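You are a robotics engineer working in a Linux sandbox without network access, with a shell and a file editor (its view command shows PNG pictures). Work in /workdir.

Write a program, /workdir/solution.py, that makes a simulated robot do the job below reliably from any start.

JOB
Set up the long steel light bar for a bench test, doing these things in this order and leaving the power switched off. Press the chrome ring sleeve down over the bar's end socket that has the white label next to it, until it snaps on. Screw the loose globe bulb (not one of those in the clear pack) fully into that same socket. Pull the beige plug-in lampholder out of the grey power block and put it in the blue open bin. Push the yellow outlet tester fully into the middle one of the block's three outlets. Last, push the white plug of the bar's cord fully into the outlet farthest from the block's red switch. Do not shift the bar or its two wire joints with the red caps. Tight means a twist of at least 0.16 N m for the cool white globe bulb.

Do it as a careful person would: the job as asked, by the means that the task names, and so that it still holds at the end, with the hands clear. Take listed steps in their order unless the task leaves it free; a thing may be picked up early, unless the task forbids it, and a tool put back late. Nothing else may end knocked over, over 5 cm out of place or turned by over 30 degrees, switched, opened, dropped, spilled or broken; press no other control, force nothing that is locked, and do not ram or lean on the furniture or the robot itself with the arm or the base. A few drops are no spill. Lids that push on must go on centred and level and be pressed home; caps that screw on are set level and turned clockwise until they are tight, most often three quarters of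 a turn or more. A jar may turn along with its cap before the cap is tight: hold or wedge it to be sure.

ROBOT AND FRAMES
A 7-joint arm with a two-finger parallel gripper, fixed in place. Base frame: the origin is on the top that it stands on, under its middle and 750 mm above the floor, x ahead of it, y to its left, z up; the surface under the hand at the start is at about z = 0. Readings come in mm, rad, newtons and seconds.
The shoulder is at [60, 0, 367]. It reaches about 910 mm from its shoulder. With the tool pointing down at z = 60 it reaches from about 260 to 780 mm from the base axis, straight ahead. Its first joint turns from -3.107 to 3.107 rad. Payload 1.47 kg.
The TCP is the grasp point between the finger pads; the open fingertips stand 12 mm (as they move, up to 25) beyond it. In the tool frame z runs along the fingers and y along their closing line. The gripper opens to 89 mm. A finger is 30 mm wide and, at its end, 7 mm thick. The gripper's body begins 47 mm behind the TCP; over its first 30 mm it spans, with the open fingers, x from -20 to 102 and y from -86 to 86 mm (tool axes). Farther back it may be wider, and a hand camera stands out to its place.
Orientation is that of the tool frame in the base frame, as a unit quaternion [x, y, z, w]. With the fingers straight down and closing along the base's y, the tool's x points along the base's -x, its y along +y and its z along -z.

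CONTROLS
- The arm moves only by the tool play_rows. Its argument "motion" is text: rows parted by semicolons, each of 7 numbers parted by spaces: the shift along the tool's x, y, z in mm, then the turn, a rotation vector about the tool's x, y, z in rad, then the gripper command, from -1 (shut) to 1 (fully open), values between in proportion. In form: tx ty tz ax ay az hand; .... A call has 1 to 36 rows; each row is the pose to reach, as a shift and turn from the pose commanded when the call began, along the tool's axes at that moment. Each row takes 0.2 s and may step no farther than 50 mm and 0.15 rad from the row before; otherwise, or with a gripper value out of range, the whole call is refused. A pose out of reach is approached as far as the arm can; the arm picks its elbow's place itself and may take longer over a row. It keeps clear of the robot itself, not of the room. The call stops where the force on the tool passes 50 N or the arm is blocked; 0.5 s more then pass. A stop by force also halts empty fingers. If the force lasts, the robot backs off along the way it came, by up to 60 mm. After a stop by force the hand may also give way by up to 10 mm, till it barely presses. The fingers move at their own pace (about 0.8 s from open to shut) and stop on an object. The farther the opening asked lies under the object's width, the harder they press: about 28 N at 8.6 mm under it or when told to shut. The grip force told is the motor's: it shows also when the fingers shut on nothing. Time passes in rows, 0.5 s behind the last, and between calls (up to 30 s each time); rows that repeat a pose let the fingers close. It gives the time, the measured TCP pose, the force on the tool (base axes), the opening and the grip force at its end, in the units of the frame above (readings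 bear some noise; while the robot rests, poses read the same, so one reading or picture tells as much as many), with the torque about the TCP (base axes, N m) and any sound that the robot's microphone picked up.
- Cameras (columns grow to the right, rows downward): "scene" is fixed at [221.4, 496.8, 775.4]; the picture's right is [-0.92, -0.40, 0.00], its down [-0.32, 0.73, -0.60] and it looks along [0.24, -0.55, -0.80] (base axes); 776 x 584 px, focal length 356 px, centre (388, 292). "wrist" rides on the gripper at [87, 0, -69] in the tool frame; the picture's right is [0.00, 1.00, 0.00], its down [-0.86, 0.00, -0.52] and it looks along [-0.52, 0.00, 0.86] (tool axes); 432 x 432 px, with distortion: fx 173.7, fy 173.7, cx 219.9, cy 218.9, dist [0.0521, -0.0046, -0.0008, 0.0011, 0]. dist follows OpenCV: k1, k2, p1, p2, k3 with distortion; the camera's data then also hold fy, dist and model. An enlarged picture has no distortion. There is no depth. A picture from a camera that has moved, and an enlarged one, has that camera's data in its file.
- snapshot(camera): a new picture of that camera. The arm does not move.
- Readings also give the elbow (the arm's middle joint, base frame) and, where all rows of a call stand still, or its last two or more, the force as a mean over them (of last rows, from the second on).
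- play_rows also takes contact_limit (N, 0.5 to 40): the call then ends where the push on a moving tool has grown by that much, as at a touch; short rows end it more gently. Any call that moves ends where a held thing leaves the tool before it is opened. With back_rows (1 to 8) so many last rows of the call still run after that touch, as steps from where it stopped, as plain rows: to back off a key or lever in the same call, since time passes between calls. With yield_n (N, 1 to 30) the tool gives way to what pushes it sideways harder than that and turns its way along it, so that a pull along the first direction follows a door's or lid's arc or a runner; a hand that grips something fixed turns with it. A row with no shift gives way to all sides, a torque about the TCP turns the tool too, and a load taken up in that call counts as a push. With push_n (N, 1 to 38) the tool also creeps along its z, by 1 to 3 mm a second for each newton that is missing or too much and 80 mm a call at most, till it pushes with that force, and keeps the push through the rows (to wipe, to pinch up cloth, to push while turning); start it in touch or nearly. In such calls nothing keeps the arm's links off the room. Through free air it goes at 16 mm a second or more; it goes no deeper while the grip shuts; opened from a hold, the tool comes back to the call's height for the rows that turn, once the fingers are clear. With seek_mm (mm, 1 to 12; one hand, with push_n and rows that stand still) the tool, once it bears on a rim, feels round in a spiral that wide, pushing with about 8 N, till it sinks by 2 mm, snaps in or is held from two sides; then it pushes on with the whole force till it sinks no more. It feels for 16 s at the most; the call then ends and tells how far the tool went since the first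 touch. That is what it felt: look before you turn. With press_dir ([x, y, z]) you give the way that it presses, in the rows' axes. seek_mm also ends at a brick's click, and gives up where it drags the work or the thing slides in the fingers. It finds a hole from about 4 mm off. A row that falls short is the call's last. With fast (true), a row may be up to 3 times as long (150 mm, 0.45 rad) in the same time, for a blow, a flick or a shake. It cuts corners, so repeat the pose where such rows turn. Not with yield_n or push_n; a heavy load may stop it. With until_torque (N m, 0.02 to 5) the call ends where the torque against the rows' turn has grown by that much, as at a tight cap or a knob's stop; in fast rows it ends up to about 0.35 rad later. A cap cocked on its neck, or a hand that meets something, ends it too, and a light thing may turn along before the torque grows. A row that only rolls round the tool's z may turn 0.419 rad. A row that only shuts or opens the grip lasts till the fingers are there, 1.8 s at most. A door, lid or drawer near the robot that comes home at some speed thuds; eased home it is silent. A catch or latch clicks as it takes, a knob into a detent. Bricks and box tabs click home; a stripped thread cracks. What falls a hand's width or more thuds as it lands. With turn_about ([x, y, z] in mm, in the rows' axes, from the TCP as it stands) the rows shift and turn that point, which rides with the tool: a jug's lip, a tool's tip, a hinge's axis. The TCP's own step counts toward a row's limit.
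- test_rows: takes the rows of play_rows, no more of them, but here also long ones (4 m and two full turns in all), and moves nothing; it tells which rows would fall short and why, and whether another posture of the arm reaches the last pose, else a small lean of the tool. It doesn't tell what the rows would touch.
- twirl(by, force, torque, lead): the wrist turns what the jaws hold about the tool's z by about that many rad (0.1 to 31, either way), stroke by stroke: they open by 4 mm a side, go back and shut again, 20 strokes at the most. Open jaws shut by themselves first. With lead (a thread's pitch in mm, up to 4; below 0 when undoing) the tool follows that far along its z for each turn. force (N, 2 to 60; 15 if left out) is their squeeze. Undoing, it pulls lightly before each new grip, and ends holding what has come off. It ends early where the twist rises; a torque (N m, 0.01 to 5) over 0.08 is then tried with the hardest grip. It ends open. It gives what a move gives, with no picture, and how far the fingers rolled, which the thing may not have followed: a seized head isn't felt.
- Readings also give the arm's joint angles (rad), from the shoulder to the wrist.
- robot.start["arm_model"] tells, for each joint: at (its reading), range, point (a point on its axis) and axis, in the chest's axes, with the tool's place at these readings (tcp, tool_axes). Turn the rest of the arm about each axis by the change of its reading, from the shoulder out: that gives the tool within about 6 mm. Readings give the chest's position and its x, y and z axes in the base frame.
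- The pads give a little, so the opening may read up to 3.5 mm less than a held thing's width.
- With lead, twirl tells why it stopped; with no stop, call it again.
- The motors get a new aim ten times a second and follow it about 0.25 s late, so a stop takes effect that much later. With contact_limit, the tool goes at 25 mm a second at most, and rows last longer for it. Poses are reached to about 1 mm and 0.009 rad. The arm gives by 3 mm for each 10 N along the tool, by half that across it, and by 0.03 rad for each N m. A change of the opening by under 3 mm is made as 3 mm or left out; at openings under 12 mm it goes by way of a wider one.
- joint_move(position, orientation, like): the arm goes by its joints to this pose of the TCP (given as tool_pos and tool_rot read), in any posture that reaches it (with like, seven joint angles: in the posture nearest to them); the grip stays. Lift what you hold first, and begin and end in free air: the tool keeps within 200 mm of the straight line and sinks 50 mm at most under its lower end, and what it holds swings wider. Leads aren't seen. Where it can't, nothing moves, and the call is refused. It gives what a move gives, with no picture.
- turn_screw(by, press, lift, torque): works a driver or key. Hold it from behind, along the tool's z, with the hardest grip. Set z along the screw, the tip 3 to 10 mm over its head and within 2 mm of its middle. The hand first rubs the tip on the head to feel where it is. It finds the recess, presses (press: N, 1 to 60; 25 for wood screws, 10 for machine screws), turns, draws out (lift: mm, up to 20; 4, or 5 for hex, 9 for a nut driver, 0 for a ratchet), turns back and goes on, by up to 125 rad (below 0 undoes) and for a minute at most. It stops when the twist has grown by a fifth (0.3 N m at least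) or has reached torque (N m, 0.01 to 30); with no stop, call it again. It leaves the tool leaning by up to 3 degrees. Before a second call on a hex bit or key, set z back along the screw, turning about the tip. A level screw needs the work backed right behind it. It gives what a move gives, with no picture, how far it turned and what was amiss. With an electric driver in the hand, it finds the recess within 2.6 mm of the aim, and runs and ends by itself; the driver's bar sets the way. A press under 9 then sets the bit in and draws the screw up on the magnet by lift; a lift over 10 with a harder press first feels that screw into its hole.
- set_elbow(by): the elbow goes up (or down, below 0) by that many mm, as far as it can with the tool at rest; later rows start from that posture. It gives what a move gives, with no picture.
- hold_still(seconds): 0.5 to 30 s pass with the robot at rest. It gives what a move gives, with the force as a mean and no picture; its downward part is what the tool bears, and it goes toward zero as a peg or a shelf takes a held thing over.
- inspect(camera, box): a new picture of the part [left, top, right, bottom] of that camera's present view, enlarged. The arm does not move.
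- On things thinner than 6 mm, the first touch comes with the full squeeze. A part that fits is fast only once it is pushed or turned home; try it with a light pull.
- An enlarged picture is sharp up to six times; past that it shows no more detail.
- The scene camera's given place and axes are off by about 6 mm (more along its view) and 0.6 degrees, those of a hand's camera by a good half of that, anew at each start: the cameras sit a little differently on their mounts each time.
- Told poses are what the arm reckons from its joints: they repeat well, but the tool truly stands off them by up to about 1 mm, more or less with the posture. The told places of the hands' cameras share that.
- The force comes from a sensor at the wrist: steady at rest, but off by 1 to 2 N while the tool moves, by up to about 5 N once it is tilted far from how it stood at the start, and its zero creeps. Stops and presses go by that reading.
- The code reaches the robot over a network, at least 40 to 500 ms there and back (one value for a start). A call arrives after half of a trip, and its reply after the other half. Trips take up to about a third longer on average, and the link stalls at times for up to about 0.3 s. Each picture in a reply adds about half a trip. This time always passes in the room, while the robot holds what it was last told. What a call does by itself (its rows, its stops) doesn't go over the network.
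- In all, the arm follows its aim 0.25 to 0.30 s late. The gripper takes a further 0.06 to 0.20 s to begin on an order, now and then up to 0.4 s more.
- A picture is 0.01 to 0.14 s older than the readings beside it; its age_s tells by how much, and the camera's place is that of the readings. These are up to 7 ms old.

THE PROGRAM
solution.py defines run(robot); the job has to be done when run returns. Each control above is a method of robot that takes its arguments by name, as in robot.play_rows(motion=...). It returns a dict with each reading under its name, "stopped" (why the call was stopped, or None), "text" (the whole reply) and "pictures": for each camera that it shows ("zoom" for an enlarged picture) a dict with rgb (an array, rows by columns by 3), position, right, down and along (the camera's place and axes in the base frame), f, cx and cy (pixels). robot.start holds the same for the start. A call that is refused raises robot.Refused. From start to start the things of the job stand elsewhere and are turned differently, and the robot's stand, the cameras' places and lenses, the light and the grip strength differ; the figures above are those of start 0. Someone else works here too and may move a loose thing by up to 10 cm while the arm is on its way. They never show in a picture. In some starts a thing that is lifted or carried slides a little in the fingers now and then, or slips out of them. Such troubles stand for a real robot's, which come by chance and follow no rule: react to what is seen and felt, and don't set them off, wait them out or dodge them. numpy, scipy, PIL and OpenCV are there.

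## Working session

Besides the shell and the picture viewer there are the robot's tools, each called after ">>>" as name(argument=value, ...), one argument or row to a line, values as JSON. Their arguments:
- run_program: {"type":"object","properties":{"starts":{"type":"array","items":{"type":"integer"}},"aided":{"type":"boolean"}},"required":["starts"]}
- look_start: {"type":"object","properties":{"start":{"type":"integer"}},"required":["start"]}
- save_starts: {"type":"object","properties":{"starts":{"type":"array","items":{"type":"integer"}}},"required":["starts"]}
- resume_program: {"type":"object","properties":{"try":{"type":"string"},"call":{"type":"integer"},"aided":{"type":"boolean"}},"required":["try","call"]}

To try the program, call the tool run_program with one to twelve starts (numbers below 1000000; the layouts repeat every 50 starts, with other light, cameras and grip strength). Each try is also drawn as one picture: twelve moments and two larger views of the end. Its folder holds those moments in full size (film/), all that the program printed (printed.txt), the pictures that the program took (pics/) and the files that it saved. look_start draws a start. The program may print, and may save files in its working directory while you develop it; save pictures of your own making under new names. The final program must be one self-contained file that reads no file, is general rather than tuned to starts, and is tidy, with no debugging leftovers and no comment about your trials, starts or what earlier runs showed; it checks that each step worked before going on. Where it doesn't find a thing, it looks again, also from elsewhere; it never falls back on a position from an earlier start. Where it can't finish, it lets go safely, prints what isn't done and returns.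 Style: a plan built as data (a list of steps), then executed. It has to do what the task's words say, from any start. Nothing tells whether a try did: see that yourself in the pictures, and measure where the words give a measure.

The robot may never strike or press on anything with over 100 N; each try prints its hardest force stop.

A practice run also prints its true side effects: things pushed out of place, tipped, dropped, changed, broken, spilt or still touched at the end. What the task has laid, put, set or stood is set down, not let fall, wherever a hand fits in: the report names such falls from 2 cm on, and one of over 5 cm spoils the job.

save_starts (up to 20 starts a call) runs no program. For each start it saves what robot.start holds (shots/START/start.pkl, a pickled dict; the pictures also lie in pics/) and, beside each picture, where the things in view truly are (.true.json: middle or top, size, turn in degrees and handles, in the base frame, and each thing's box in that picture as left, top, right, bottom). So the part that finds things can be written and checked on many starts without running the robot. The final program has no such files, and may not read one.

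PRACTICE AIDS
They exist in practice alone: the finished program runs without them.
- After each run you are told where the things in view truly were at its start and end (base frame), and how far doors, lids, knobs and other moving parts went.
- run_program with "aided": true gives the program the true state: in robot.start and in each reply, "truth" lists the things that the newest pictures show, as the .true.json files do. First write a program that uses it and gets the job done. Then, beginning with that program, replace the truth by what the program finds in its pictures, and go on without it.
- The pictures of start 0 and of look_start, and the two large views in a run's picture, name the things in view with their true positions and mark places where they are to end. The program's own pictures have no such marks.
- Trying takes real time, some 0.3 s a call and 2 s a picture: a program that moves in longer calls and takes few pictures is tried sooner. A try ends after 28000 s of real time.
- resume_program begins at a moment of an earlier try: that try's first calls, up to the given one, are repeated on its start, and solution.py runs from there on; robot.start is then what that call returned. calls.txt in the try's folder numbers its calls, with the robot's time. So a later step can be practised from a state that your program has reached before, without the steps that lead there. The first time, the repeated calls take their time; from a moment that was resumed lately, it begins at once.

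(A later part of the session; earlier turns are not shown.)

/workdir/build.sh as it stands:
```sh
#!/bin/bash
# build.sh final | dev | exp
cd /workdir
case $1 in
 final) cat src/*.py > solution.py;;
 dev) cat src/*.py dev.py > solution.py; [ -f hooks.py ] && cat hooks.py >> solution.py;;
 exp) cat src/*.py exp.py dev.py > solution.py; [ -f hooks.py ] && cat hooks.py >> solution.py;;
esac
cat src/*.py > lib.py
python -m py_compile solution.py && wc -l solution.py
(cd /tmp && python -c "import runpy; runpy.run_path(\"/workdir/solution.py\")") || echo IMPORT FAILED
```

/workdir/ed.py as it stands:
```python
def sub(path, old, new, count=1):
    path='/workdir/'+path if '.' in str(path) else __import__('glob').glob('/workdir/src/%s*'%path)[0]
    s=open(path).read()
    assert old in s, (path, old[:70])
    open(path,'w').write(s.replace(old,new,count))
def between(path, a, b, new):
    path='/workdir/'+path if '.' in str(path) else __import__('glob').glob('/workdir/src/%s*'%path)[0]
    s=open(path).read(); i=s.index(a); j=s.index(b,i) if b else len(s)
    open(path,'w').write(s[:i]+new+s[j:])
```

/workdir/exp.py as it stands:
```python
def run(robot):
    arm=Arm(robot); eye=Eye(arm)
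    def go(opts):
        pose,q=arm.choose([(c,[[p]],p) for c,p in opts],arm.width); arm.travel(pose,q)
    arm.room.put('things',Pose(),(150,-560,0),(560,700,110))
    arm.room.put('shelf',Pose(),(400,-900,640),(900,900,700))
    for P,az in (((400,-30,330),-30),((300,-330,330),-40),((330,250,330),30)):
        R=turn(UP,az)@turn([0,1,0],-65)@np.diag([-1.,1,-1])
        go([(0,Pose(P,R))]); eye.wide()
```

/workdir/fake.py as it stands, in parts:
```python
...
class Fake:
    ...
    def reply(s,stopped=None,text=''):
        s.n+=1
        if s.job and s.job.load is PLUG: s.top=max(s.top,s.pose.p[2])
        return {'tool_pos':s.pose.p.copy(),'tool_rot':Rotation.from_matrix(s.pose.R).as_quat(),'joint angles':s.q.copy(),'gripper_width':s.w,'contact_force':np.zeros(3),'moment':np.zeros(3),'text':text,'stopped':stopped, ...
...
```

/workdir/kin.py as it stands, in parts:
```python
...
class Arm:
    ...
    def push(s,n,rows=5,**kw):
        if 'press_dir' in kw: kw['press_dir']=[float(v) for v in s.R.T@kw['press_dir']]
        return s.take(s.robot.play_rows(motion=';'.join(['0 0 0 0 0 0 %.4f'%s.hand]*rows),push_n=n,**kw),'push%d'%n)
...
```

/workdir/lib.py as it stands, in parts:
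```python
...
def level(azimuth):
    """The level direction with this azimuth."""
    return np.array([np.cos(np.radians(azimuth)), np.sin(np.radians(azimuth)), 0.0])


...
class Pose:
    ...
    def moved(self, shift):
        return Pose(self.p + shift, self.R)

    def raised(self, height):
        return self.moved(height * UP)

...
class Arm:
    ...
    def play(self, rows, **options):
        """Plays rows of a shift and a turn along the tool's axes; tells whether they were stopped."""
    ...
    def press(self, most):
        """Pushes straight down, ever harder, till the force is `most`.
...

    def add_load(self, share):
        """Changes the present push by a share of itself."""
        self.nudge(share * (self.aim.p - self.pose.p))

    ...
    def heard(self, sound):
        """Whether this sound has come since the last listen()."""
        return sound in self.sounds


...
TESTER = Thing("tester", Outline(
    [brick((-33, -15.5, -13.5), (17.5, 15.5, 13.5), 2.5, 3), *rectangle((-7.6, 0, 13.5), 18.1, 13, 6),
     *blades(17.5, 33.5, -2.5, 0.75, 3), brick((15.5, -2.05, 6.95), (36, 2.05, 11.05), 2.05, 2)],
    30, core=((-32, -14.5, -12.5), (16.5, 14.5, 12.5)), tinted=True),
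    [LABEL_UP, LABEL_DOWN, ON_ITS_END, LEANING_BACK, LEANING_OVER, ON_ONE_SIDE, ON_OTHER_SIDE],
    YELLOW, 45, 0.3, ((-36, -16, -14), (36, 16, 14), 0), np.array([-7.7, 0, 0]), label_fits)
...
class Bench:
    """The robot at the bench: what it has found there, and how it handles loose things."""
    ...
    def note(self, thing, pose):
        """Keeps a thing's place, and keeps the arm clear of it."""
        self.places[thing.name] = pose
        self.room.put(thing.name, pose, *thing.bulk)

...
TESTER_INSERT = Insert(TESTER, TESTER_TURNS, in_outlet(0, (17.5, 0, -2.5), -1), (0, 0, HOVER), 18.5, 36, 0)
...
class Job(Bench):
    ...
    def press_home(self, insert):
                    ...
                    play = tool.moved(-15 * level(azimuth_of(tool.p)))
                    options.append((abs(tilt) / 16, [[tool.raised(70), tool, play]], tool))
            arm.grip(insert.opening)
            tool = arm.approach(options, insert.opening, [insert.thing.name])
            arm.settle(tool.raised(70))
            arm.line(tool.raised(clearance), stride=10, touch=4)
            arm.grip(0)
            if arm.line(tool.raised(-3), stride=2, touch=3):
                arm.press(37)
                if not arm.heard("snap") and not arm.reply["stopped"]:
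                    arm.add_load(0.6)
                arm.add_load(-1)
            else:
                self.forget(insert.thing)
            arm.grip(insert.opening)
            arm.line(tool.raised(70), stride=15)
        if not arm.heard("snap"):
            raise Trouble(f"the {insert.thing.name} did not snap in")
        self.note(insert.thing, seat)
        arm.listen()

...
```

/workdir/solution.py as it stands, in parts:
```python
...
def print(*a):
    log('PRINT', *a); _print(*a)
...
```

```bash
cd /workdir && cat res.py; cat resc.py; cat dev.py | head -120; grep -n "def stands_in" -A16 src/5_bench.py; grep -n "def nudge" -A12 src/2_arm.py; grep -E '^#(27[6-9]|28[0-4]) ' runs/098_start404/log.txt | cut -c1-150;  grep -E '^#(27[6-9]|28[0-4]) ' runs/098_start417/log.txt | cut -c1-150
```

```text
# res.py RUNDIR STEP [LAST]  -> hooks.py
import sys,pickle,zlib,base64,glob
d=sorted(glob.glob('runs/'+sys.argv[1]+'*'))[0]; i=int(sys.argv[2]); S=pickle.load(open(d+'/states.pkl','rb'))[i]
open('hooks.py','w').write('RESUME=%r\nFIRST=%d\nLAST=%s\n'%(base64.b64encode(zlib.compress(pickle.dumps(S))),i,sys.argv[3] if len(sys.argv)>3 else 99))
print(d,'call',S['n'])
# resc.py RUN STEP : resume hook for old runs, with the caps' corners taken from the saved picture
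import sys,pickle,zlib,base64,glob,numpy as np,lib
from dv import *
d=sorted(glob.glob('runs/'+sys.argv[1]+'*'))[0]; i=int(sys.argv[2]); S=pickle.load(open(d+'/states.pkl','rb'))[i]
bar=Pose(*S['job']['bar'][1:]); s=[s for s in pickle.load(open(d+'/shots.pkl','rb')) if 'watch_caps' in s['tag']][0]
v=View(s['pic'],Pose(s['p'],Rotation.from_quat(s['rot']).as_matrix()),s['w'],Pose(*s.get('mount',())))
S['job']['caps']=np.percentile(bar.local(np.vstack(v.patch_points(lib.RED,bar([-78,204,8-lib.RIM_HEIGHT]),110)[:2]))[:,:2],(3,97),axis=0)
open('hooks.py','w').write('RESUME=%r\nFIRST=%d\nLAST=99\n'%(base64.b64encode(zlib.compress(pickle.dumps(S))),i))
print(d,'call',S['n'])


# ================================================================ development only
import pickle as _pickle, time as _time, traceback as _tb, base64 as _b64, zlib as _zlib
np.set_printoptions(precision=1, suppress=True, linewidth=220)
_LOG = open('log.txt', 'w'); _SHOTS = []; _T0 = _time.process_time(); _print = print
SCENE = True; RESUME = None; FIRST = 0; LAST = 99; _STATES = {}
def log(*a):
    _LOG.write(' '.join(str(x) for x in a) + '\n'); _LOG.flush()
def print(*a):
    log('PRINT', *a); _print(*a)
def _caller():
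    return '>'.join(f.name for f in _tb.extract_stack()[:-2] if f.name not in ('<module>', 'run', '_run', 'call', 'play', 'wrap', '<lambda>', 'view_of', 'carry_out', '_carry', '_fs2', '_sh2') and 'solution' in f.filename)[-70:]
class Recorder:
    def __init__(s, robot):
        s._r = robot; s.start = robot.start; s.Refused = robot.Refused; s.n = 0; s.last = robot.start; s.truth = None
    def __getattr__(s, name):
        def call(**kw):
            s.n += 1
            try: r = getattr(s._r, name)(**kw)
            except s.Refused as e:
                log('#%d' % s.n, name, 'REFUSED', e, _caller(), kw.get('like')); raise
            known = ('time', 'tool_', 'contact_force', 'moment', 'gripper_w', 'finger_f', 'joint angles', 'elbow', 'joints allow', 'chest', 'truth', 'mean force', 'stops so far', 'picture', 'zoom', 'wrist')
            extra = [l[:150] for l in r['text'].split('\n') if l and not l.startswith(known)]
            if name in ('inspect', 'snapshot'):
                pic = list(r['pictures'].values())[-1]; s.truth = r.get('truth')
                _SHOTS.append(dict(n=s.n, tag=_caller(), pic=pic, p=s.last['tool_pos'], rot=s.last['tool_rot'], w=s.last['gripper_width'], truth=r.get('truth'), fits=[], mount=(_JOB[0].eye.mount.p, _JOB[0].eye.mount.R)))
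                log('#%d' % s.n, 'pic', len(_SHOTS) - 1, _caller())
                caps = [(t['name'][:5], t['centre'][:2]) for t in r.get('truth') or [] if ('splice' in t['name'] or 'vanity' in t['name']) and 'centre' in t]
                ref = dict(white=(-67, 630), black=(-54.5, 656), vanit=(17, 664))
                if caps and _JOB[0].bar is not None and _STATES and max(_STATES) >= 9: log('   CAPS', *sorted('%s %s' % (n, (np.array(c) - (_JOB[0].block.p[:2] / 5).round() * 5 - ref[n]).astype(int).tolist()) for n, c in caps))
            elif 'tool_pos' in r:
                s.last = r
                log('#%d' % s.n, name[:5], _caller(), 't%.0f' % r['time'], np.array(r['tool_pos']), 'F', np.array(r['contact_force']), 'M', r['moment'], 'w', r['gripper_width'], 'q', np.round(r['joint angles'], 2).tolist(), extra or '')
            else: log('#%d' % s.n, name, r['text'])
            return r
        return call
_NAMES = dict(SLEEVE='chrome socket sleeve', BULB='cool white globe bulb', LAMPHOLDER='plug-in lampholder', BIN='parts bin', TESTER='outlet tester', PLUG='extension cord plug', SOCKET='fourth lampholder', OUTLETS='middle bench outlet', BAR='fourth lampholder')
def _oname(o):
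    for k, v in globals().items():
        if k.isupper() and (v is o or getattr(v, 'outline', None) is o): return k
def _report(name, m):
    if m.pose is None: return log('   SEE', name, 'none')
    _SHOTS[-1]['fits'].append((name, m.pose.p, m.pose.R, m.score))
    t = [(x['centre'], x.get('yaw'), x.get('tilt')) for x in _JOB[0].arm.robot.truth or [] if x['name'] == _NAMES.get(name) and 'centre' in x]
    log('   SEE', name, '%.2f' % m.score, m.pose.p, 'yaw %.0f' % m.pose.yaw, 'up', np.round(m.pose.R[2], 2).tolist(), 'TRUE %s' % t if t else '')
_fit = fit; _search = search; _JOB = [None]
def fit(outline, *a, **k):
    r = _fit(outline, *a, **k)
    if not _tb.extract_stack()[-2].name.startswith(('search', '<listcomp>', '<genexpr>')): _report(_oname(outline), r[0])
    return r
def search(thing, *a, **k):
    t = _time.process_time(); r = _search(thing, *a, **k)
    for m in r[:2] or [Match(None, 0)]: _report(_oname(thing.outline), m)
    if _time.process_time() - t > 3: log('   slow search %.0f' % (_time.process_time() - t))
    return r
_choose = Arm.choose
def _ch(self, options, *a, **k):
    t = _time.process_time()
    try: return _choose(self, options, *a, **k)
    finally:
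        if _time.process_time() - t > 3: log('   slow choose %.0f' % (_time.process_time() - t), len(options))
Arm.choose = _ch
def _enc(v):
    if isinstance(v, Pose): return ('Pose', v.p, v.R)
    if isinstance(v, dict): return {k: _enc(x) for k, x in v.items()}
    if type(v) in (tuple, list): return type(v)(_enc(x) for x in v)
    return v
def _dec(v):
    if isinstance(v, tuple) and len(v) == 3 and isinstance(v[0], str) and v[0] == 'Pose': return Pose(v[1], v[2])
    if isinstance(v, dict): return {k: _dec(x) for k, x in v.items()}
    if type(v) in (tuple, list): return type(v)(_dec(x) for x in v)
    return v
_carry = carry_out; _Job = Job; _plan = build_plan
def carry_out(job, step):
    i = [s.title for s in _plan(job)].index(step.title)
    if not FIRST <= i <= LAST: return True
    rec = job.arm.robot
    st = {k: v for k, v in rec.start.items() if k not in ('truth', 'pictures')}
    st['pictures'] = {k: {**p, 'rgb': None} for k, p in rec.start['pictures'].items()}
    _STATES[i] = dict(n=rec.n, start=st, job=_enc({k: v for k, v in vars(job).items() if k not in ('arm', 'eye', 'room', 'load', 'hold', 'held', 'seeming')}), solids=_enc(job.room.solids), mount=_enc(job.eye.mount), opening=job.arm.opening)
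    log('STEP', i, step.title, 'after call', rec.n)
    r = _carry(job, step)
    if i == 6: log('NOTE screwed %.1f' % job.screwed)
    return r
def Job(robot):
    if RESUME:
        S = _pickle.loads(_zlib.decompress(_b64.b64decode(RESUME))); now = robot.start
        for p in S['start']['pictures'].values(): p['rgb'] = np.zeros((432, 432, 3), np.uint8)
        robot.start = S['start']; robot.n = S['n']
    job = _JOB[0] = _Job(robot)
    if RESUME:
        vars(job).update(_dec(S['job'])); job.room.solids.update(_dec(S['solids'])); job.eye.mount = _dec(S['mount']); job.arm.opening = S['opening']; job.arm.take(now); job.arm.aim = job.arm.pose
        for k in set(job.room.solids) - set(S['solids']): job.room.remove(k)
    return job
_run = run
def run(robot):
    try: _run(Recorder(robot))
    except Exception: print(_tb.format_exc())
    finally:
        log('CPU', _time.process_time() - _T0); _pickle.dump(_SHOTS, open('shots.pkl', 'wb')); _pickle.dump(_STATES, open('states.pkl', 'wb'))
_fs = Bench.follow_slide
_OFF = dict(sleeve=(0, 0, -11), bulb=(0, 0, -11.5), tester=(-1.5, 0, 0), plug=(0, 0, 0), lampholder=(0, 0, -28))
def _fs2(self):
    h = self.held; name = self.load.name
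    try: _fs(self)
    finally:
        tool = self.arm.pose; t = [x for x in self.arm.robot.truth or [] if x['name'] == _NAMES[name.upper()] and 'centre' in x]
        log('   HELD', name, 'world error of new held', t and np.array(t[0]['centre']) - tool(self.held(_OFF[name])), 'tilt', t and t[0].get('tilt'), 'SLID %s deg %.1f' % (tool.R @ (self.held.p - h.p), self.held.angle_to(h)) if h is not self.held else '')
Bench.follow_slide = _fs2
_cs = _Job.cap_shifts
def _cs2(self):
    r = _cs(self); log('NOTE caps seen', r.ravel()); return r
_Job.cap_shifts = _cs2
_sa = search_anyhow
def search_anyhow(thing, *a):
    t = _time.process_time(); m = _sa(thing, *a); log('   ANYHOW %.0f s' % (_time.process_time() - t)); _report('TESTER', m); return m
181:    def stands_in(self, thing, seat):
182-        """Whether a thing that was let go or lost over a seat is seen to stand in it."""
183-        last = self.places.get(thing.name)
184-        if self.load or last is None or norm((last.p - seat.p)[:2]) > 25:
185-            return False
186-        self.look_at(seat.p, 190, slant=30)
187-        view = self.eye.zoom(seat.p, thing.radius + 15)
188-        best = fit(thing.outline, [view], seat.raised(7), (3, 3, 9, 0, 0, 0), 1.5)[0]
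189-        if best.score < (1.2 if thing is TESTER else 0.7) * thing.least:
190-            return False
191-        self.note(thing, best.pose)
192-        return True
193-
194-    # Taking
195-
196-    def pick(self, thing, holds, then=lambda grasp: [], skip=()):
197-        """Goes to a thing at its noted place and shuts the fingers on it, in the best of some holds.
358:    def nudge(self, shift, **options):
359-        """One row that shifts the tool's aim; tells whether it was stopped."""
360-        return self.play([np.r_[shift @ self.aim.R, 0, 0, 0]], **options)
361-
362-    def press(self, most):
363-        """Pushes straight down, ever harder, till the force is `most`.
364-
365-        The arm bends aside under the load, so its aim is led the other way. It also
366-        gives way to any push from the side, which would wedge a plug in its outlet.
367-        """
368-        idle = self.force
369-        for _ in range(60):
370-            load, bend = self.force - idle, self.aim.p - self.pose.p
#276 play_ plug_in>start_in_outlet>add_load>nudge t429 [249.7 154.7  90.5] F [ 2.4  0.  -0.2] M [0.01, -0.03, -0.02] w 32.0 q [0.5, 0.18, 0.02, 2.66, 
#277 play_ plug_in>start_in_outlet>is_caught>nudge t430 [249.7 155.4  90.7] F [ 3.5 -4.8  0.6] M [-0.24, -0.15, 0.05] w 32.0 q [0.5, 0.18, 0.02, 2.66,
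#278 play_ plug_in>start_in_outlet>is_caught>nudge t430 [249.9 154.2  90.8] F [ 1.3  5.  -1.1] M [0.28, -0.03, -0.03] w 32.0 q [0.49, 0.18, 0.02, 2.66
#279 play_ plug_in>start_in_outlet>is_caught>nudge t431 [249.8 154.7  90.8] F [ 2.9  0.5 -0.5] M [0.04, -0.12, -0.02] w 32.0 q [0.5, 0.18, 0.02, 2.66,
#280 play_ plug_in>start_in_outlet>let_go>grip t432 [249.3 154.5  90.3] F [ 0.5 -0.1  0.1] M [0.02, 0.04, -0.01] w 52.8 q [0.5, 0.18, 0.02, 2.66, 0.34
#281 play_ plug_in>start_in_outlet>let_go>line t434 [273.2 154.4 133.9] F [ 0.2  0.  -0.2] M [0.01, 0.02, -0.01] w 52.8 q [0.48, 0.08, -0.01, 2.58, 0.
#282 play_ plug_in>start_in_outlet>let_go>line t435 [272.9 154.4 194.5] F [ 0.5 -0.1 -0.3] M [0.02, 0.07, -0.01] w 52.8 q [0.46, -0.09, -0.01, 2.56, 0
#283 play_ plug_in>press_home>grip t436 [273.2 154.5 194.5] F [ 0.5  0.  -0.1] M [0.0, 0.06, -0.01] w 0.0 q [0.46, -0.09, -0.01, 2.56, 0.23, 1.15, 0.3
#284 joint plug_in>press_home>approach>travel t438 [230.9 154.5 191.6] F [0.4 0.  0. ] M [0.0, 0.05, -0.01] w 0.0 q [0.62, -0.42, -0.02, 2.85, 0.19, 0
#276 play_ plug_in>start_in_outlet>add_load>nudge t498 [249.6 155.7  89.6] F [-0.9  0.1  4.1] M [0.04, -0.02, 0.04] w 32.1 q [0.53, 0.19, -0.0, 2.65, 
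#277 play_ plug_in>start_in_outlet>is_caught>nudge t500 [249.3 156.2  89.7] F [ 1.8 -6.6  1.8] M [-0.23, -0.14, 0.19] w 32.1 q [0.53, 0.19, -0.0, 2.65
#278 play_ plug_in>start_in_outlet>is_caught>nudge t500 [249.2 155.1  89.9] F [-0.9  5.5  3.4] M [0.26, -0.04, 0.0] w 32.1 q [0.52, 0.18, -0.0, 2.66, 
#279 play_ plug_in>start_in_outlet>is_caught>nudge t502 [249.4 155.6  89.8] F [-0.8  0.8  4. ] M [0.09, -0.01, 0.03] w 32.1 q [0.52, 0.19, -0.0, 2.65,
#280 play_ plug_in>start_in_outlet>let_go>grip t504 [249.4 155.6  89.8] F [-0.4  0.   0.2] M [0.02, -0.08, 0.0] w 52.8 q [0.52, 0.19, -0.0, 2.65, 0.34
#281 play_ plug_in>start_in_outlet>let_go>line t505 [273.8 155.4 133.5] F [ 0.  -0.1  0.1] M [0.03, -0.02, -0.01] w 52.8 q [0.5, 0.09, -0.03, 2.58, 0.
#282 play_ plug_in>start_in_outlet>let_go>line t506 [273.5 155.4 193. ] F [-0.8  0.1  0.2] M [0.0, -0.13, 0.0] w 52.8 q [0.49, -0.09, -0.03, 2.55, 0.2
#283 play_ plug_in>press_home>grip t508 [273.9 155.7 193.1] F [-0.2 -0.1 -0.3] M [0.02, -0.02, -0.01] w 0.0 q [0.49, -0.08, -0.03, 2.55, 0.23, 1.15, 0
#284 joint plug_in>press_home>approach>travel t510 [228.9 156.3 191.2] F [-0.3  0.   0. ] M [0.0, -0.05, 0.0] w 0.0 q [0.62, -0.42, -0.0, 2.85, 0.2, 0
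```

```bash
cd /workdir && cp -r src src_v5 && python - <<'E'
from ed import *
sub(6,'''                arm.press(37)
                if not arm.heard("snap") and not arm.reply["stopped"]:
''','''                arm.press(37)
                for _ in range(2):
                    if not arm.heard("snap") and not arm.reply["stopped"] and not arm.wiggle():
                        arm.press(37)
                if not arm.heard("snap") and not arm.reply["stopped"]:
''')
sub(2,'''    def add_load(self, share):''','''    def wiggle(self):
        """Leads the tool round a small spiral and back, which frees a wedged plug; tells whether that was stopped."""
        shifts = [radius * level(45 * i) for i, radius in enumerate(np.r_[np.linspace(0.5, 2, 24), 1, 0])]
        return self.play([np.r_[shift @ self.aim.R, 0, 0, 0] for shift in shifts])

    def add_load(self, share):''')
E
mk() { python res.py $1 8 8; cat >> hooks.py <<'E'
_J2 = Job
def Job(robot):
    job = _J2(robot); job.note(TESTER, (job.block @ TESTER_INSERT.seat).raised(7)); return job
_si = Bench.stands_in; _first = [1]
def _si2(self, thing, seat):
    return bool(_first and _first.pop()) or _si(self, thing, seat)
Bench.stands_in = _si2
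E
./build.sh dev; }; declare -f mk > mk.sh; mk 098_start404
```

```text
runs/098_start404 call 154
2154 solution.py
```

>>> resume_program(
  try="098_start404",
  call=282,
  aided=true,
)

```text
start 404: the program ran to its end; ended at 458 s after 22 calls; force stops 0; side effects: none; picture: runs/099_start404/film.png
truly, at the start (base frame, mm): fourth lampholder middle [279.0, 603.0, 17.0], turned to 0.0 degrees (shut -2.0, open 2.0); plug-in lampholder middle [240.0, 105.0, 53.0], turned -90.0 degrees; parts bin top [461.0, -30.0, 4.0], turned -8.0 degrees; outlet tester middle [329.0, 309.0, 14.0], turned -107.0 degrees; middle bench outlet middle [240.0, 155.0, 31.0], turned -90.0 degrees; extension cord plug middle [71.0, 720.0, 8.0], turned -91.0 degrees; left bench outlet middle [240.0, 205.0, 31.0], turned -90.0 degrees; battery cap middle [325.0, 223.0, 10.0], turned 99.0 degrees; voltage pen middle [335.0, 150.0, 9.0], turned 99.0 degrees; reset button middle [230.0, 66.0, 42.0], slid to -0.0 (shut 0.0, open 3.0); cool white globe bulb middle [440.0, 450.0, 50.0], turned -90.0 degrees; power block switch middle [240.0, 8.0, 44.0], turned to -12.0 degrees (shut -12.0, open 12.0); parts dish middle [590.0, 195.0, 21.0], turned -90.0 degrees; dimmer knob middle [240.0, -63.0, 47.0], turned to 135.0 degrees (shut -135.0, open 135.0); mounting crossbar middle [375.0, 609.0, 1.0], turned -111.0 degrees; parts bin middle [461.0, -30.0, 38.0], turned -8.0 degrees
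truly, at the end (base frame, mm): plug-in lampholder middle [450.0, -19.0, 21.0], turned -128.0 degrees; parts bin top [461.0, -30.0, 4.0], turned -8.0 degrees; outlet tester middle [236.0, 155.0, 59.0], turned -90.0 degrees; middle bench outlet middle [240.0, 155.0, 31.0], turned -90.0 degrees; extension cord plug middle [71.0, 720.0, 8.0], turned -91.0 degrees; left bench outlet middle [240.0, 205.0, 31.0], turned -90.0 degrees; reset button middle [230.0, 66.0, 42.0], slid to -0.0 (shut 0.0, open 3.0); test button middle [250.0, 66.0, 42.0], slid to -0.0 (shut 0.0, open 3.0); voltage pen button middle [338.0, 136.0, 20.0], slid to -0.0 (shut 0.0, open 2.0); power block switch middle [240.0, 8.0, 44.0], turned to -12.0 degrees (shut -12.0, open 12.0); voltage pen middle [335.0, 150.0, 9.0], turned 99.0 degrees; battery cap middle [325.0, 223.0, 10.0], turned 99.0 degrees; dimmer knob middle [240.0, -63.0, 47.0], turned to 135.0 degrees (shut -135.0, open 135.0); cross screwdriver middle [345.0, -75.0, 15.0], turned -84.0 degrees; pliers middle [183.0, -99.0, 8.0], turned 88.0 degrees; parts bin middle [461.0, -30.0, 38.0], turned -8.0 degrees
truly, parts that move: fourth lampholder turns from -2 (shut) to 2 (open) degrees: 0 at the start, -0.1 to 0 on the way, -0.1 at the end; reset button slides from 0 (shut) to 3 (open) mm: -0 at the start, -0 to -0 on the way, -0 at the end; power block switch turns from -12 (shut) to 12 (open) degrees: -12 at the start, -12 to -12 on the way, -12 at the end; dimmer knob turns from -135 (shut) to 135 (open) degrees: 135 at the start, 135 to 135 on the way, 135 at the end; glass cleaner trigger turns from 0 (shut) to 20 (open) degrees: -0 at the start, -0 to -0 on the way, -0 at the end; third lampholder turns from -2 (shut) to 2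 (open) degrees: 0 at the start, 0 to 0 on the way, -0 at the end; second lampholder turns from -2 (shut) to 2 (open) degrees: 0 at the start, 0 to 0 on the way, -0 at the end; desk lamp shade turns from 0 (shut) to 30 (open) degrees: -0 at the start, -0 to -0 on the way, -0 at the end
The job is done.
```

```bash
cd /workdir && cut -c1-175 runs/099_start404/log.txt | sed -E 's/ q \[[^]]*\]//; s/play_ plug_in>press_home>//' ; source mk.sh; mk 098_start417
```

```text
STEP 8 push the tester into the middle outlet after call 154
#155 grip t436 [273.1 154.5 194.4] F [0.5 0.1 0. ] M [-0.01, 0.05, 0.01] w 0.0 
#156 joint plug_in>press_home>approach>travel t438 [230.6 154.9 191.4] F [ 0.6 -0.2 -0.1] M [0.02, 0.07, -0.01] w 0.0 
#157 line t441 [230.6 154.7 131.8] F [ 0.3 -0.1  0.3] M [0.01, 0.03, -0.01] w 0.0 
#158 grip t442 [230.7 154.7 132.1] F [ 0.5 -0.1  0.1] M [0.01, 0.06, -0.01] w 0.0 
#159 line t443 [231.4 154.8 128.5] F [0.7 0.  0.7] M [0.02, 0.05, -0.01] w 0.0 ["stopped in row 5: the 
#160 press>nudge t444 [231.5 154.8 128.3] F [-0.2 -0.4  3.1] M [0.01, 0.02, -0.02] w 0.0 
#161 press>nudge t445 [232.3 155.4 127.8] F [-0.2 -0.6  8.4] M [0.04, -0.03, -0.01] w 0.0 
#162 press>nudge t446 [232.2 155.3 127.7] F [ 1.4 -0.5 10.1] M [0.0, -0.08, -0.01] w 0.0 
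#163 press>nudge t446 [232.3 154.9 127.6] F [ 1.2  0.3 12.8] M [0.02, -0.07, 0.0] w 0.0 
#164 press>nudge t447 [232.7 155.1 127.3] F [ 1.5  0.1 17.2] M [0.01, -0.13, 0.0] w 0.0 
#165 press>nudge t448 [232.7 154.9 127. ] F [ 1.9  0.  19.9] M [0.01, -0.15, 0.0] w 0.0 
#166 press>nudge t449 [233.  154.9 126.6] F [ 1.5 -0.1 22.4] M [0.03, -0.18, 0.0] w 0.0 
#167 press>nudge t450 [233.3 154.8 126. ] F [ 2.  -0.1 25. ] M [0.02, -0.19, -0.01] w 0.0 
#168 press>nudge t450 [233.3 154.9 125.7] F [ 2.4 -0.2 27.6] M [0.01, -0.24, -0.01] w 0.0 
#169 press>nudge t451 [231.1 153.5 122. ] F [ 0.2  1.4 24. ] M [0.06, -0.1, -0.01] w 0.0 ['heard: snap'
#170 press>nudge t452 [231.1 153.6 121.9] F [ 0.7  1.9 26.3] M [0.08, -0.14, 0.01] w 0.0 
#171 press>nudge t453 [230.8 154.  121.7] F [ 0.1  0.6 32.1] M [0.05, -0.2, -0.01] w 0.0 
#172 press>nudge t454 [230.4 154.1 121.6] F [-1.1 -1.  36.7] M [-0.01, -0.2, -0.01] w 0.0 
#173 press>nudge t454 [229.8 154.1 121.4] F [ 0.1 -0.6 38.7] M [0.04, -0.21, -0.01] w 0.0 
#174 add_load>nudge t455 [230.3 154.1 122.2] F [1.5 1.1 2.8] M [0.06, 0.01, 0.01] w 0.0 
#175 grip t456 [230.3 154.1 122.3] F [1.2 1.  2.9] M [0.03, 0.01, 0.01] w 0.0 
#176 line t458 [230.  154.1 190.6] F [0.7 0.1 0. ] M [-0.01, 0.08, 0.0] w 0.0 
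PRINT The job is done.
CPU 0.6390538400000001
runs/098_start417 call 174
2154 solution.py
```

```bash
cd /workdir && source mk.sh; mk 098_start404; cat >> hooks.py <<'E'
_ph = _Job.press_home
def _ph2(self, insert):
    return _ph(self, insert._replace(seat=insert.seat.moved((4, 0, 0))))
_Job.press_home = _ph2
E
./build.sh dev
```

```text
runs/098_start404 call 154
2154 solution.py
2158 solution.py
```

>>> resume_program(
  try="098_start404",
  call=282,
  aided=true,
)

```text
start 404: the program ran to its end; ended at 466 s after 26 calls; force stops 1, the hardest at 52 N; side effects: none; picture: runs/100_start404/film.png
truly, at the start (base frame, mm): fourth lampholder middle [279.0, 603.0, 17.0], turned to 0.0 degrees (shut -2.0, open 2.0); plug-in lampholder middle [240.0, 105.0, 53.0], turned -90.0 degrees; parts bin top [461.0, -30.0, 4.0], turned -8.0 degrees; outlet tester middle [329.0, 309.0, 14.0], turned -107.0 degrees; middle bench outlet middle [240.0, 155.0, 31.0], turned -90.0 degrees; extension cord plug middle [71.0, 720.0, 8.0], turned -91.0 degrees; left bench outlet middle [240.0, 205.0, 31.0], turned -90.0 degrees; battery cap middle [325.0, 223.0, 10.0], turned 99.0 degrees; voltage pen middle [335.0, 150.0, 9.0], turned 99.0 degrees; reset button middle [230.0, 66.0, 42.0], slid to -0.0 (shut 0.0, open 3.0); cool white globe bulb middle [440.0, 450.0, 50.0], turned -90.0 degrees; power block switch middle [240.0, 8.0, 44.0], turned to -12.0 degrees (shut -12.0, open 12.0); parts dish middle [590.0, 195.0, 21.0], turned -90.0 degrees; dimmer knob middle [240.0, -63.0, 47.0], turned to 135.0 degrees (shut -135.0, open 135.0); mounting crossbar middle [375.0, 609.0, 1.0], turned -111.0 degrees; parts bin middle [461.0, -30.0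, 38.0], turned -8.0 degrees
truly, at the end (base frame, mm): plug-in lampholder middle [450.0, -19.0, 21.0], turned -128.0 degrees; parts bin top [461.0, -30.0, 4.0], turned -8.0 degrees; outlet tester middle [237.0, 155.0, 59.0], turned -90.0 degrees; middle bench outlet middle [240.0, 155.0, 31.0], turned -90.0 degrees; extension cord plug middle [71.0, 720.0, 8.0], turned -91.0 degrees; left bench outlet middle [240.0, 205.0, 31.0], turned -90.0 degrees; reset button middle [230.0, 66.0, 42.0], slid to -0.0 (shut 0.0, open 3.0); test button middle [250.0, 66.0, 42.0], slid to -0.0 (shut 0.0, open 3.0); voltage pen button middle [338.0, 136.0, 20.0], slid to -0.0 (shut 0.0, open 2.0); power block switch middle [240.0, 8.0, 44.0], turned to -12.0 degrees (shut -12.0, open 12.0); voltage pen middle [335.0, 150.0, 9.0], turned 99.0 degrees; battery cap middle [325.0, 223.0, 10.0], turned 99.0 degrees; dimmer knob middle [240.0, -63.0, 47.0], turned to 135.0 degrees (shut -135.0, open 135.0); cross screwdriver middle [345.0, -75.0, 15.0], turned -84.0 degrees; pliers middle [183.0, -99.0, 8.0], turned 88.0 degrees; parts bin middle [461.0, -30.0, 38.0], turned -8.0 degrees
truly, parts that move: fourth lampholder turns from -2 (shut) to 2 (open) degrees: 0 at the start, -0.1 to 0 on the way, -0.1 at the end; reset button slides from 0 (shut) to 3 (open) mm: -0 at the start, -0 to -0 on the way, -0 at the end; power block switch turns from -12 (shut) to 12 (open) degrees: -12 at the start, -12 to -12 on the way, -12 at the end; dimmer knob turns from -135 (shut) to 135 (open) degrees: 135 at the start, 135 to 135 on the way, 135 at the end; test button slides from 0 (shut) to 3 (open) mm: -0 at the start, -0 to -0 on the way, -0 at the end; voltage pen button slides from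 0 (shut) to 2 (open) mm: -0 at the start, -0 to -0 on the way, -0 at the end
The job is done.
```

```bash
cd /workdir && d=$(ls -d runs/* | tail -1); cut -c1-215 $d/log.txt | sed -E 's/ q \[[^]]*\]//; s/play_ plug_in>_ph2>press_home>//; s/ M \[[^]]*\]//' | cut -c1-110 | head -70
```

```text
STEP 8 push the tester into the middle outlet after call 154
#155 grip t436 [273.1 154.5 194.4] F [0.4 0.1 0. ] w 0.0 
#156 joint plug_in>_ph2>press_home>approach>travel t438 [235.  154.1 191. ] F [ 0.5 -0.2  0.1] w 0.0 
#157 line t441 [234.4 154.6 132.5] F [ 0.5 -0.2  0.1] w 0.0 
#158 grip t442 [234.4 154.5 132.4] F [ 0.4 -0.2  0.2] w 0.0 
#159 line t443 [235.  154.4 127.2] F [0.6 0.1 0.7] w 0.0 ["stopped in row 5: the force on the tool changed by 
#160 press>nudge t444 [235.  154.4 127. ] F [ 0.  -0.2  3.1] w 0.0 
#161 press>nudge t445 [236.3 154.8 127. ] F [0.2 0.1 8.4] w 0.0 
#162 press>nudge t446 [236.6 155.2 126.9] F [ 0.8 -0.9 10.6] w 0.0 
#163 press>nudge t446 [236.6 154.7 126.8] F [ 1.2  0.1 12.8] w 0.0 
#164 press>nudge t447 [236.5 155.6 126.3] F [ 1.7 -0.3 17.5] w 0.0 
#165 press>nudge t448 [236.4 155.3 126. ] F [ 1.9 -0.3 19.7] w 0.0 
#166 press>nudge t449 [236.8 154.3 125.7] F [ 2.   0.1 22.2] w 0.0 
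#167 press>nudge t450 [237.3 154.3 125.3] F [ 2.1 -0.1 24.9] w 0.0 
#168 press>nudge t450 [237.9 154.6 125.1] F [ 2.7 -0.4 27.4] w 0.0 
#169 press>nudge t451 [237.9 154.2 125. ] F [ 0.8  0.7 31. ] w 0.0 
#170 press>nudge t452 [237.9 154.2 124.9] F [ 0.2 -0.4 37.1] w 0.0 
#171 press>nudge t453 [237.8 154.1 124.9] F [ 0.9  0.6 39.4] w 0.0 
#172 wiggle t458 [234.2 153.1 120.7] F [-2.7  3.1 30.5] w 0.0 ['heard: snap']
#173 press>nudge t459 [234.  153.1 120.7] F [-1.7  3.6 32.3] w 0.0 
#174 press>nudge t460 [234.  153.  120.6] F [-3.8  5.  38.8] w 0.0 
#175 press>nudge t461 [234.  153.  120.6] F [-3.1  3.9 41.3] w 0.0 
#176 press>nudge t462 [233.9 153.2 120.7] F [-2.2  2.6 44.4] w 0.0 
#177 press>nudge t463 [233.7 153.2 121.2] F [-0.1 -0.2  3.7] w 0.0 ['stopped in row 1: the force on the tool p
#178 add_load>nudge t463 [233.8 153.2 121.1] F [-0.1  0.   3.9] w 0.0 
#179 grip t464 [233.8 153.3 121.1] F [-0.1 -0.1  3.8] w 0.0 
#180 line t466 [235.4 154.5 191. ] F [ 0.7 -0.2  0.2] w 0.0 
PRINT The job is done.
CPU 0.38997961999999997
```

```bash
cd /workdir && python - <<'E'
from ed import *
sub(6,'''                arm.press(37)
                for _ in range(2):
                    if not arm.heard("snap") and not arm.reply["stopped"] and not arm.wiggle():
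                        arm.press(37)
                if not arm.heard("snap") and not arm.reply["stopped"]:
                    arm.add_load(0.6)
''','''                for effort in partial(arm.press, 37), arm.wiggle, partial(arm.add_load, 0.6):
                    effort()
                    if arm.heard("snap") or arm.reply["stopped"]:
                        break
''')
sub(2,'''        """Leads the tool round a small spiral and back, which frees a wedged plug; tells whether that was stopped."""''','''        """Leads the tool round a small spiral and back, which frees a plug that has wedged under a push."""''')
sub(2,'''        return self.play([np.r_[shift @ self.aim.R, 0, 0, 0] for shift in shifts])''','''        self.play([np.r_[shift @ self.aim.R, 0, 0, 0] for shift in shifts])''')
E
source mk.sh; mk 098_start404; cat >> hooks.py <<'E'
_ph = _Job.press_home
def _ph2(self, insert):
    return _ph(self, insert._replace(seat=insert.seat.moved((6, 3, 0))))
_Job.press_home = _ph2
E
./build.sh dev
```

```text
runs/098_start404 call 154
2152 solution.py
2156 solution.py
```

>>> resume_program(
  try="098_start404",
  call=282,
  aided=true,
)

```text
start 404: the program ran to its end; ended at 460 s after 22 calls; force stops 1, the hardest at 50 N; side effects: none; picture: runs/101_start404/film.png
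truly, at the start (base frame, mm): fourth lampholder middle [279.0, 603.0, 17.0], turned to 0.0 degrees (shut -2.0, open 2.0); plug-in lampholder middle [240.0, 105.0, 53.0], turned -90.0 degrees; parts bin top [461.0, -30.0, 4.0], turned -8.0 degrees; outlet tester middle [329.0, 309.0, 14.0], turned -107.0 degrees; middle bench outlet middle [240.0, 155.0, 31.0], turned -90.0 degrees; extension cord plug middle [71.0, 720.0, 8.0], turned -91.0 degrees; left bench outlet middle [240.0, 205.0, 31.0], turned -90.0 degrees; battery cap middle [325.0, 223.0, 10.0], turned 99.0 degrees; voltage pen middle [335.0, 150.0, 9.0], turned 99.0 degrees; reset button middle [230.0, 66.0, 42.0], slid to -0.0 (shut 0.0, open 3.0); cool white globe bulb middle [440.0, 450.0, 50.0], turned -90.0 degrees; power block switch middle [240.0, 8.0, 44.0], turned to -12.0 degrees (shut -12.0, open 12.0); parts dish middle [590.0, 195.0, 21.0], turned -90.0 degrees; dimmer knob middle [240.0, -63.0, 47.0], turned to 135.0 degrees (shut -135.0, open 135.0); mounting crossbar middle [375.0, 609.0, 1.0], turned -111.0 degrees; parts bin middle [461.0, -30.0, 38.0], turned -8.0 degrees
truly, at the end (base frame, mm): plug-in lampholder middle [450.0, -19.0, 21.0], turned -128.0 degrees; parts bin top [461.0, -30.0, 4.0], turned -8.0 degrees; outlet tester middle [236.0, 155.0, 59.0], turned -90.0 degrees; middle bench outlet middle [240.0, 155.0, 31.0], turned -90.0 degrees; extension cord plug middle [71.0, 720.0, 8.0], turned -91.0 degrees; left bench outlet middle [240.0, 205.0, 31.0], turned -90.0 degrees; reset button middle [230.0, 66.0, 42.0], slid to -0.0 (shut 0.0, open 3.0); test button middle [250.0, 66.0, 42.0], slid to -0.0 (shut 0.0, open 3.0); voltage pen button middle [338.0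, 136.0, 20.0], slid to -0.0 (shut 0.0, open 2.0); voltage pen middle [335.0, 150.0, 9.0], turned 99.0 degrees; power block switch middle [240.0, 8.0, 44.0], turned to -12.0 degrees (shut -12.0, open 12.0); battery cap middle [325.0, 223.0, 10.0], turned 99.0 degrees; dimmer knob middle [240.0, -63.0, 47.0], turned to 135.0 degrees (shut -135.0, open 135.0); cross screwdriver middle [345.0, -75.0, 15.0], turned -84.0 degrees; pliers middle [183.0, -99.0, 8.0], turned 88.0 degrees; parts bin middle [461.0, -30.0, 38.0], turned -8.0 degrees
truly, parts that move: fourth lampholder turns from -2 (shut) to 2 (open) degrees: 0 at the start, -0.1 to 0 on the way, -0.1 at the end; reset button slides from 0 (shut) to 3 (open) mm: -0 at the start, -0 to -0 on the way, -0 at the end; power block switch turns from -12 (shut) to 12 (open) degrees: -12 at the start, -12 to -12 on the way, -12 at the end; dimmer knob turns from -135 (shut) to 135 (open) degrees: 135 at the start, 135 to 135 on the way, 135 at the end; test button slides from 0 (shut) to 3 (open) mm: -0 at the start, -0 to -0 on the way, -0 at the end; voltage pen button slides from 0 (shut) to 2 (open) mm: -0 at the start, -0 to -0 on the way, -0 at the end
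The job is done.
```

```bash
cd /workdir && d=$(ls -d runs/* | tail -1); cut -c1-215 $d/log.txt | sed -E 's/ q \[[^]]*\]//; s/play_ plug_in>_ph2>press_home>//; s/ M \[[^]]*\]//' | cut -c1-110 | grep -vE 'press>nudge.* [ 12]?[0-9]\.[0-9 ]\] w 0.0 $' | head -60
```

```text
STEP 8 push the tester into the middle outlet after call 154
#155 grip t436 [273.1 154.5 194.4] F [0.5 0.1 0. ] w 0.0 
#156 joint plug_in>_ph2>press_home>approach>travel t438 [237.2 157.7 191.2] F [ 0.5 -0.2  0.1] w 0.0 
#157 line t441 [236.5 157.4 132.2] F [ 0.4 -0.2  0.2] w 0.0 
#158 grip t442 [236.6 157.4 132.4] F [ 0.4 -0.2  0.2] w 0.0 
#159 line t443 [236.8 157.2 126.9] F [0.8 0.2 0.7] w 0.0 ["stopped in row 5: the force on the tool changed by 
#169 press>nudge t451 [240.  156.3 124.2] F [ 1.   1.8 32.3] w 0.0 
#170 press>nudge t452 [240.  156.3 124.2] F [ 0.9  0.2 36.4] w 0.0 
#171 press>nudge t453 [239.9 156.7 124.1] F [ 2.7 -0.3 35.8] w 0.0 
#172 press>nudge t454 [239.9 156.6 123.6] F [ 1.7  0.7 38.9] w 0.0 
#173 wiggle t457 [237.6 155.4 120.4] F [ 0.4 -0.1  0.6] w 0.0 ['heard: snap', 'stopped in row 15: the force on
#174 add_load>nudge t458 [237.8 155.5 120.4] F [ 0.7 -0.1  0. ] w 0.0 
#175 grip t459 [237.7 155.5 120.4] F [0.5 0.  0.2] w 0.0 
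#176 line t460 [236.6 157.1 191.7] F [0.5 0.  0. ] w 0.0 
PRINT The job is done.
CPU 0.38131691999999995
```

```bash
cd /workdir && rm -f hooks.py; ./build.sh final; cat build.sh; awk 'length>120' solution.py | wc -l; python -m pyflakes solution.py 2>&1 | head; grep -nE 'open\(|pickle|truth|imwrite|\.save|np\.load|time\.sleep|TODO|start [0-9]|trial|debug' solution.py; grep -n 'print(' solution.py; python - <<'E'
import ast,re
s=open('solution.py').read(); t=ast.parse(s)
names=set()
for n in ast.walk(t):
    if isinstance(n,(ast.FunctionDef,ast.ClassDef)): names.add(n.name)
for n in t.body:
    if isinstance(n,ast.Assign):
        for x in ast.walk(n.targets[0]):
            if isinstance(x,ast.Name): names.add(x.id)
    if isinstance(n,(ast.Import,ast.ImportFrom)):
        for a in n.names: names.add(a.asname or a.name)
print([n for n in names if len(re.findall(r'\b'+n+r'\b',s))<2])
E
sed -n 1,40p solution.py
```

```text
2025 solution.py
#!/bin/bash
# build.sh final | dev | exp
cd /workdir
case $1 in
 final) cat src/*.py > solution.py;;
 dev) cat src/*.py dev.py > solution.py; [ -f hooks.py ] && cat hooks.py >> solution.py;;
 exp) cat src/*.py exp.py dev.py > solution.py; [ -f hooks.py ] && cat hooks.py >> solution.py;;
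esac
cat src/*.py > lib.py
python -m py_compile solution.py && wc -l solution.py
(cd /tmp && python -c "import runpy; runpy.run_path(\"/workdir/solution.py\")") || echo IMPORT FAILED
0
python3.13: No module named pyflakes
666:        """For each trial pose: the edge strength along the outline, its length in view and in all."""
741:    point `pivot`. The search starts with trials `step` apart and narrows down on the `keep` best.
746:    trials = grid(*(np.arange(-np.ceil(r / step), np.ceil(r / step) + 1) * step for r in reach))
750:    def rated(trials):
751:        rotations = Rotation.from_rotvec(trials[:, 3:] @ axes.T / outline.size).as_matrix() @ guess.R
752:        places = guess(pivot) + trials[:, :3] @ axes.T - rotations @ pivot
755:    scores, leaders = rated(trials)[0], []
757:        leaders.append(trials[scores.argmax()])
758:        scores[np.abs(trials - leaders[-1]).max(axis=1) < 2.5 * step] = -np.inf
763:            trials = leaders[:, None] + step * around
764:            best = rated(trials.reshape(-1, 6))[0].reshape(len(leaders), -1).argmax(axis=1)
765:            leaders = trials[np.arange(len(leaders)), best]
1516:                print(f"Looking again: {trouble}.")
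1663:                print(f"Looking again: {trouble}.")
2005:            print(f"While trying to {step.title}: {trouble}.")
2010:            print(f"While clearing up: {trouble}.")
2025:    print("Not done: " + "; ".join(step.title for step in undone) if undone else "The job is done.")
['__matmul__', '__call__', 'run']
"""Sets up a steel light bar for a bench test.

The hand camera finds every thing; the arm then works through the list of
steps in build_plan(). Lengths are in mm, forces in N and named angles in
degrees. All places are in the base frame unless a thing's own frame is named.
"""
import itertools
from collections import namedtuple
from contextlib import suppress
from functools import lru_cache, partial

import cv2
import numpy as np
from scipy import ndimage, optimize
from scipy.spatial.transform import Rotation

UP = np.array([0.0, 0.0, 1.0])
norm = np.linalg.norm


class Trouble(Exception):
    """Something did not go as it should; the step may be tried again."""


class OutOfReach(Trouble):
    """The arm has no way to a pose."""


class Moved(Trouble):
    """A thing is not where it was seen."""


class BadHold(Trouble):
    """A thing has to be laid down and taken anew."""


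# ---------------------------------------------------------------- geometry

def unit(v):
    v = np.asarray(v, float)
```

```bash
cd /workdir && grep -nE '#' src/[1-5]*.py | sed -E 's/^src\/([0-9])[a-z_]*\.py:([0-9]+):.*#/\1:\2 #/' | cut -c1-150
```

```text
1:37 # ---------------------------------------------------------------- geometry
2:3 # ---------------------------------------------------------------- the arm and the room
2:6 # from the TCP back to the wrist's bend
2:7 # rad; it jams where stretched straight, and the arm meets itself where folded
2:138 # the pose last commanded
2:153 # Planning
2:254 # what is carried stays low and on course
2:282 # Moving
3:3 # ---------------------------------------------------------------- outlines
3:4 # A part of an outline takes camera places (n, 3) in the thing's frame and gives
3:5 # edge points (n, m, 3), the edges' directions there and which of them count.
3:85 # ---------------------------------------------------------------- pictures
4:3 # ---------------------------------------------------------------- the things
4:4 # Block: origin on the middle outlet's face, y away from the red switch, earth holes toward -x.
4:5 # Bar: origin in the rim of the labelled socket, y along the bar, the label toward -x.
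4:6 # Tester and plug: x along the prongs, which lie side by side along y; the earth pin is toward z.
4:7 # Sleeve and lampholder: origin in the upper rim. Bulb: in the globe's middle. Bin: in its rim.
4:14 # Bounds of log(red / green) and log(green / blue), of a patch's area, and the gap that it bridges.
4:21 # rests: the ways it can lie on the table; radius: its size; least: the score that proves it is there;
4:22 # bulk: the corners and rounding of a box that holds it; spot: the middle of its coloured part;
4:23 # check: tells whether a view's colours bear out a pose.
5:3 # ---------------------------------------------------------------- looking, taking and laying down
5:5 # how far a thing is lifted to be carried
5:6 # pose: the tool's, in the thing's frame
5:8 # Furniture and clutter as (low corner, high corner, rounding), from the table under the block's origin.
5:69 # where each loose thing was last seen
5:70 # the poses that things have been laid down in
5:71 # the grasps that have failed since the last good one
5:72 # the thing in the hand,
5:73 # how it was taken,
5:74 # and its pose in the tool frame
5:76 # Looking
5:194 # Taking
5:246 # what lies between the fingers is never hidden by them
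5:248 # a round outline tells neither
5:255 # only its outline shows a slight slide
5:262 # Laying down
```

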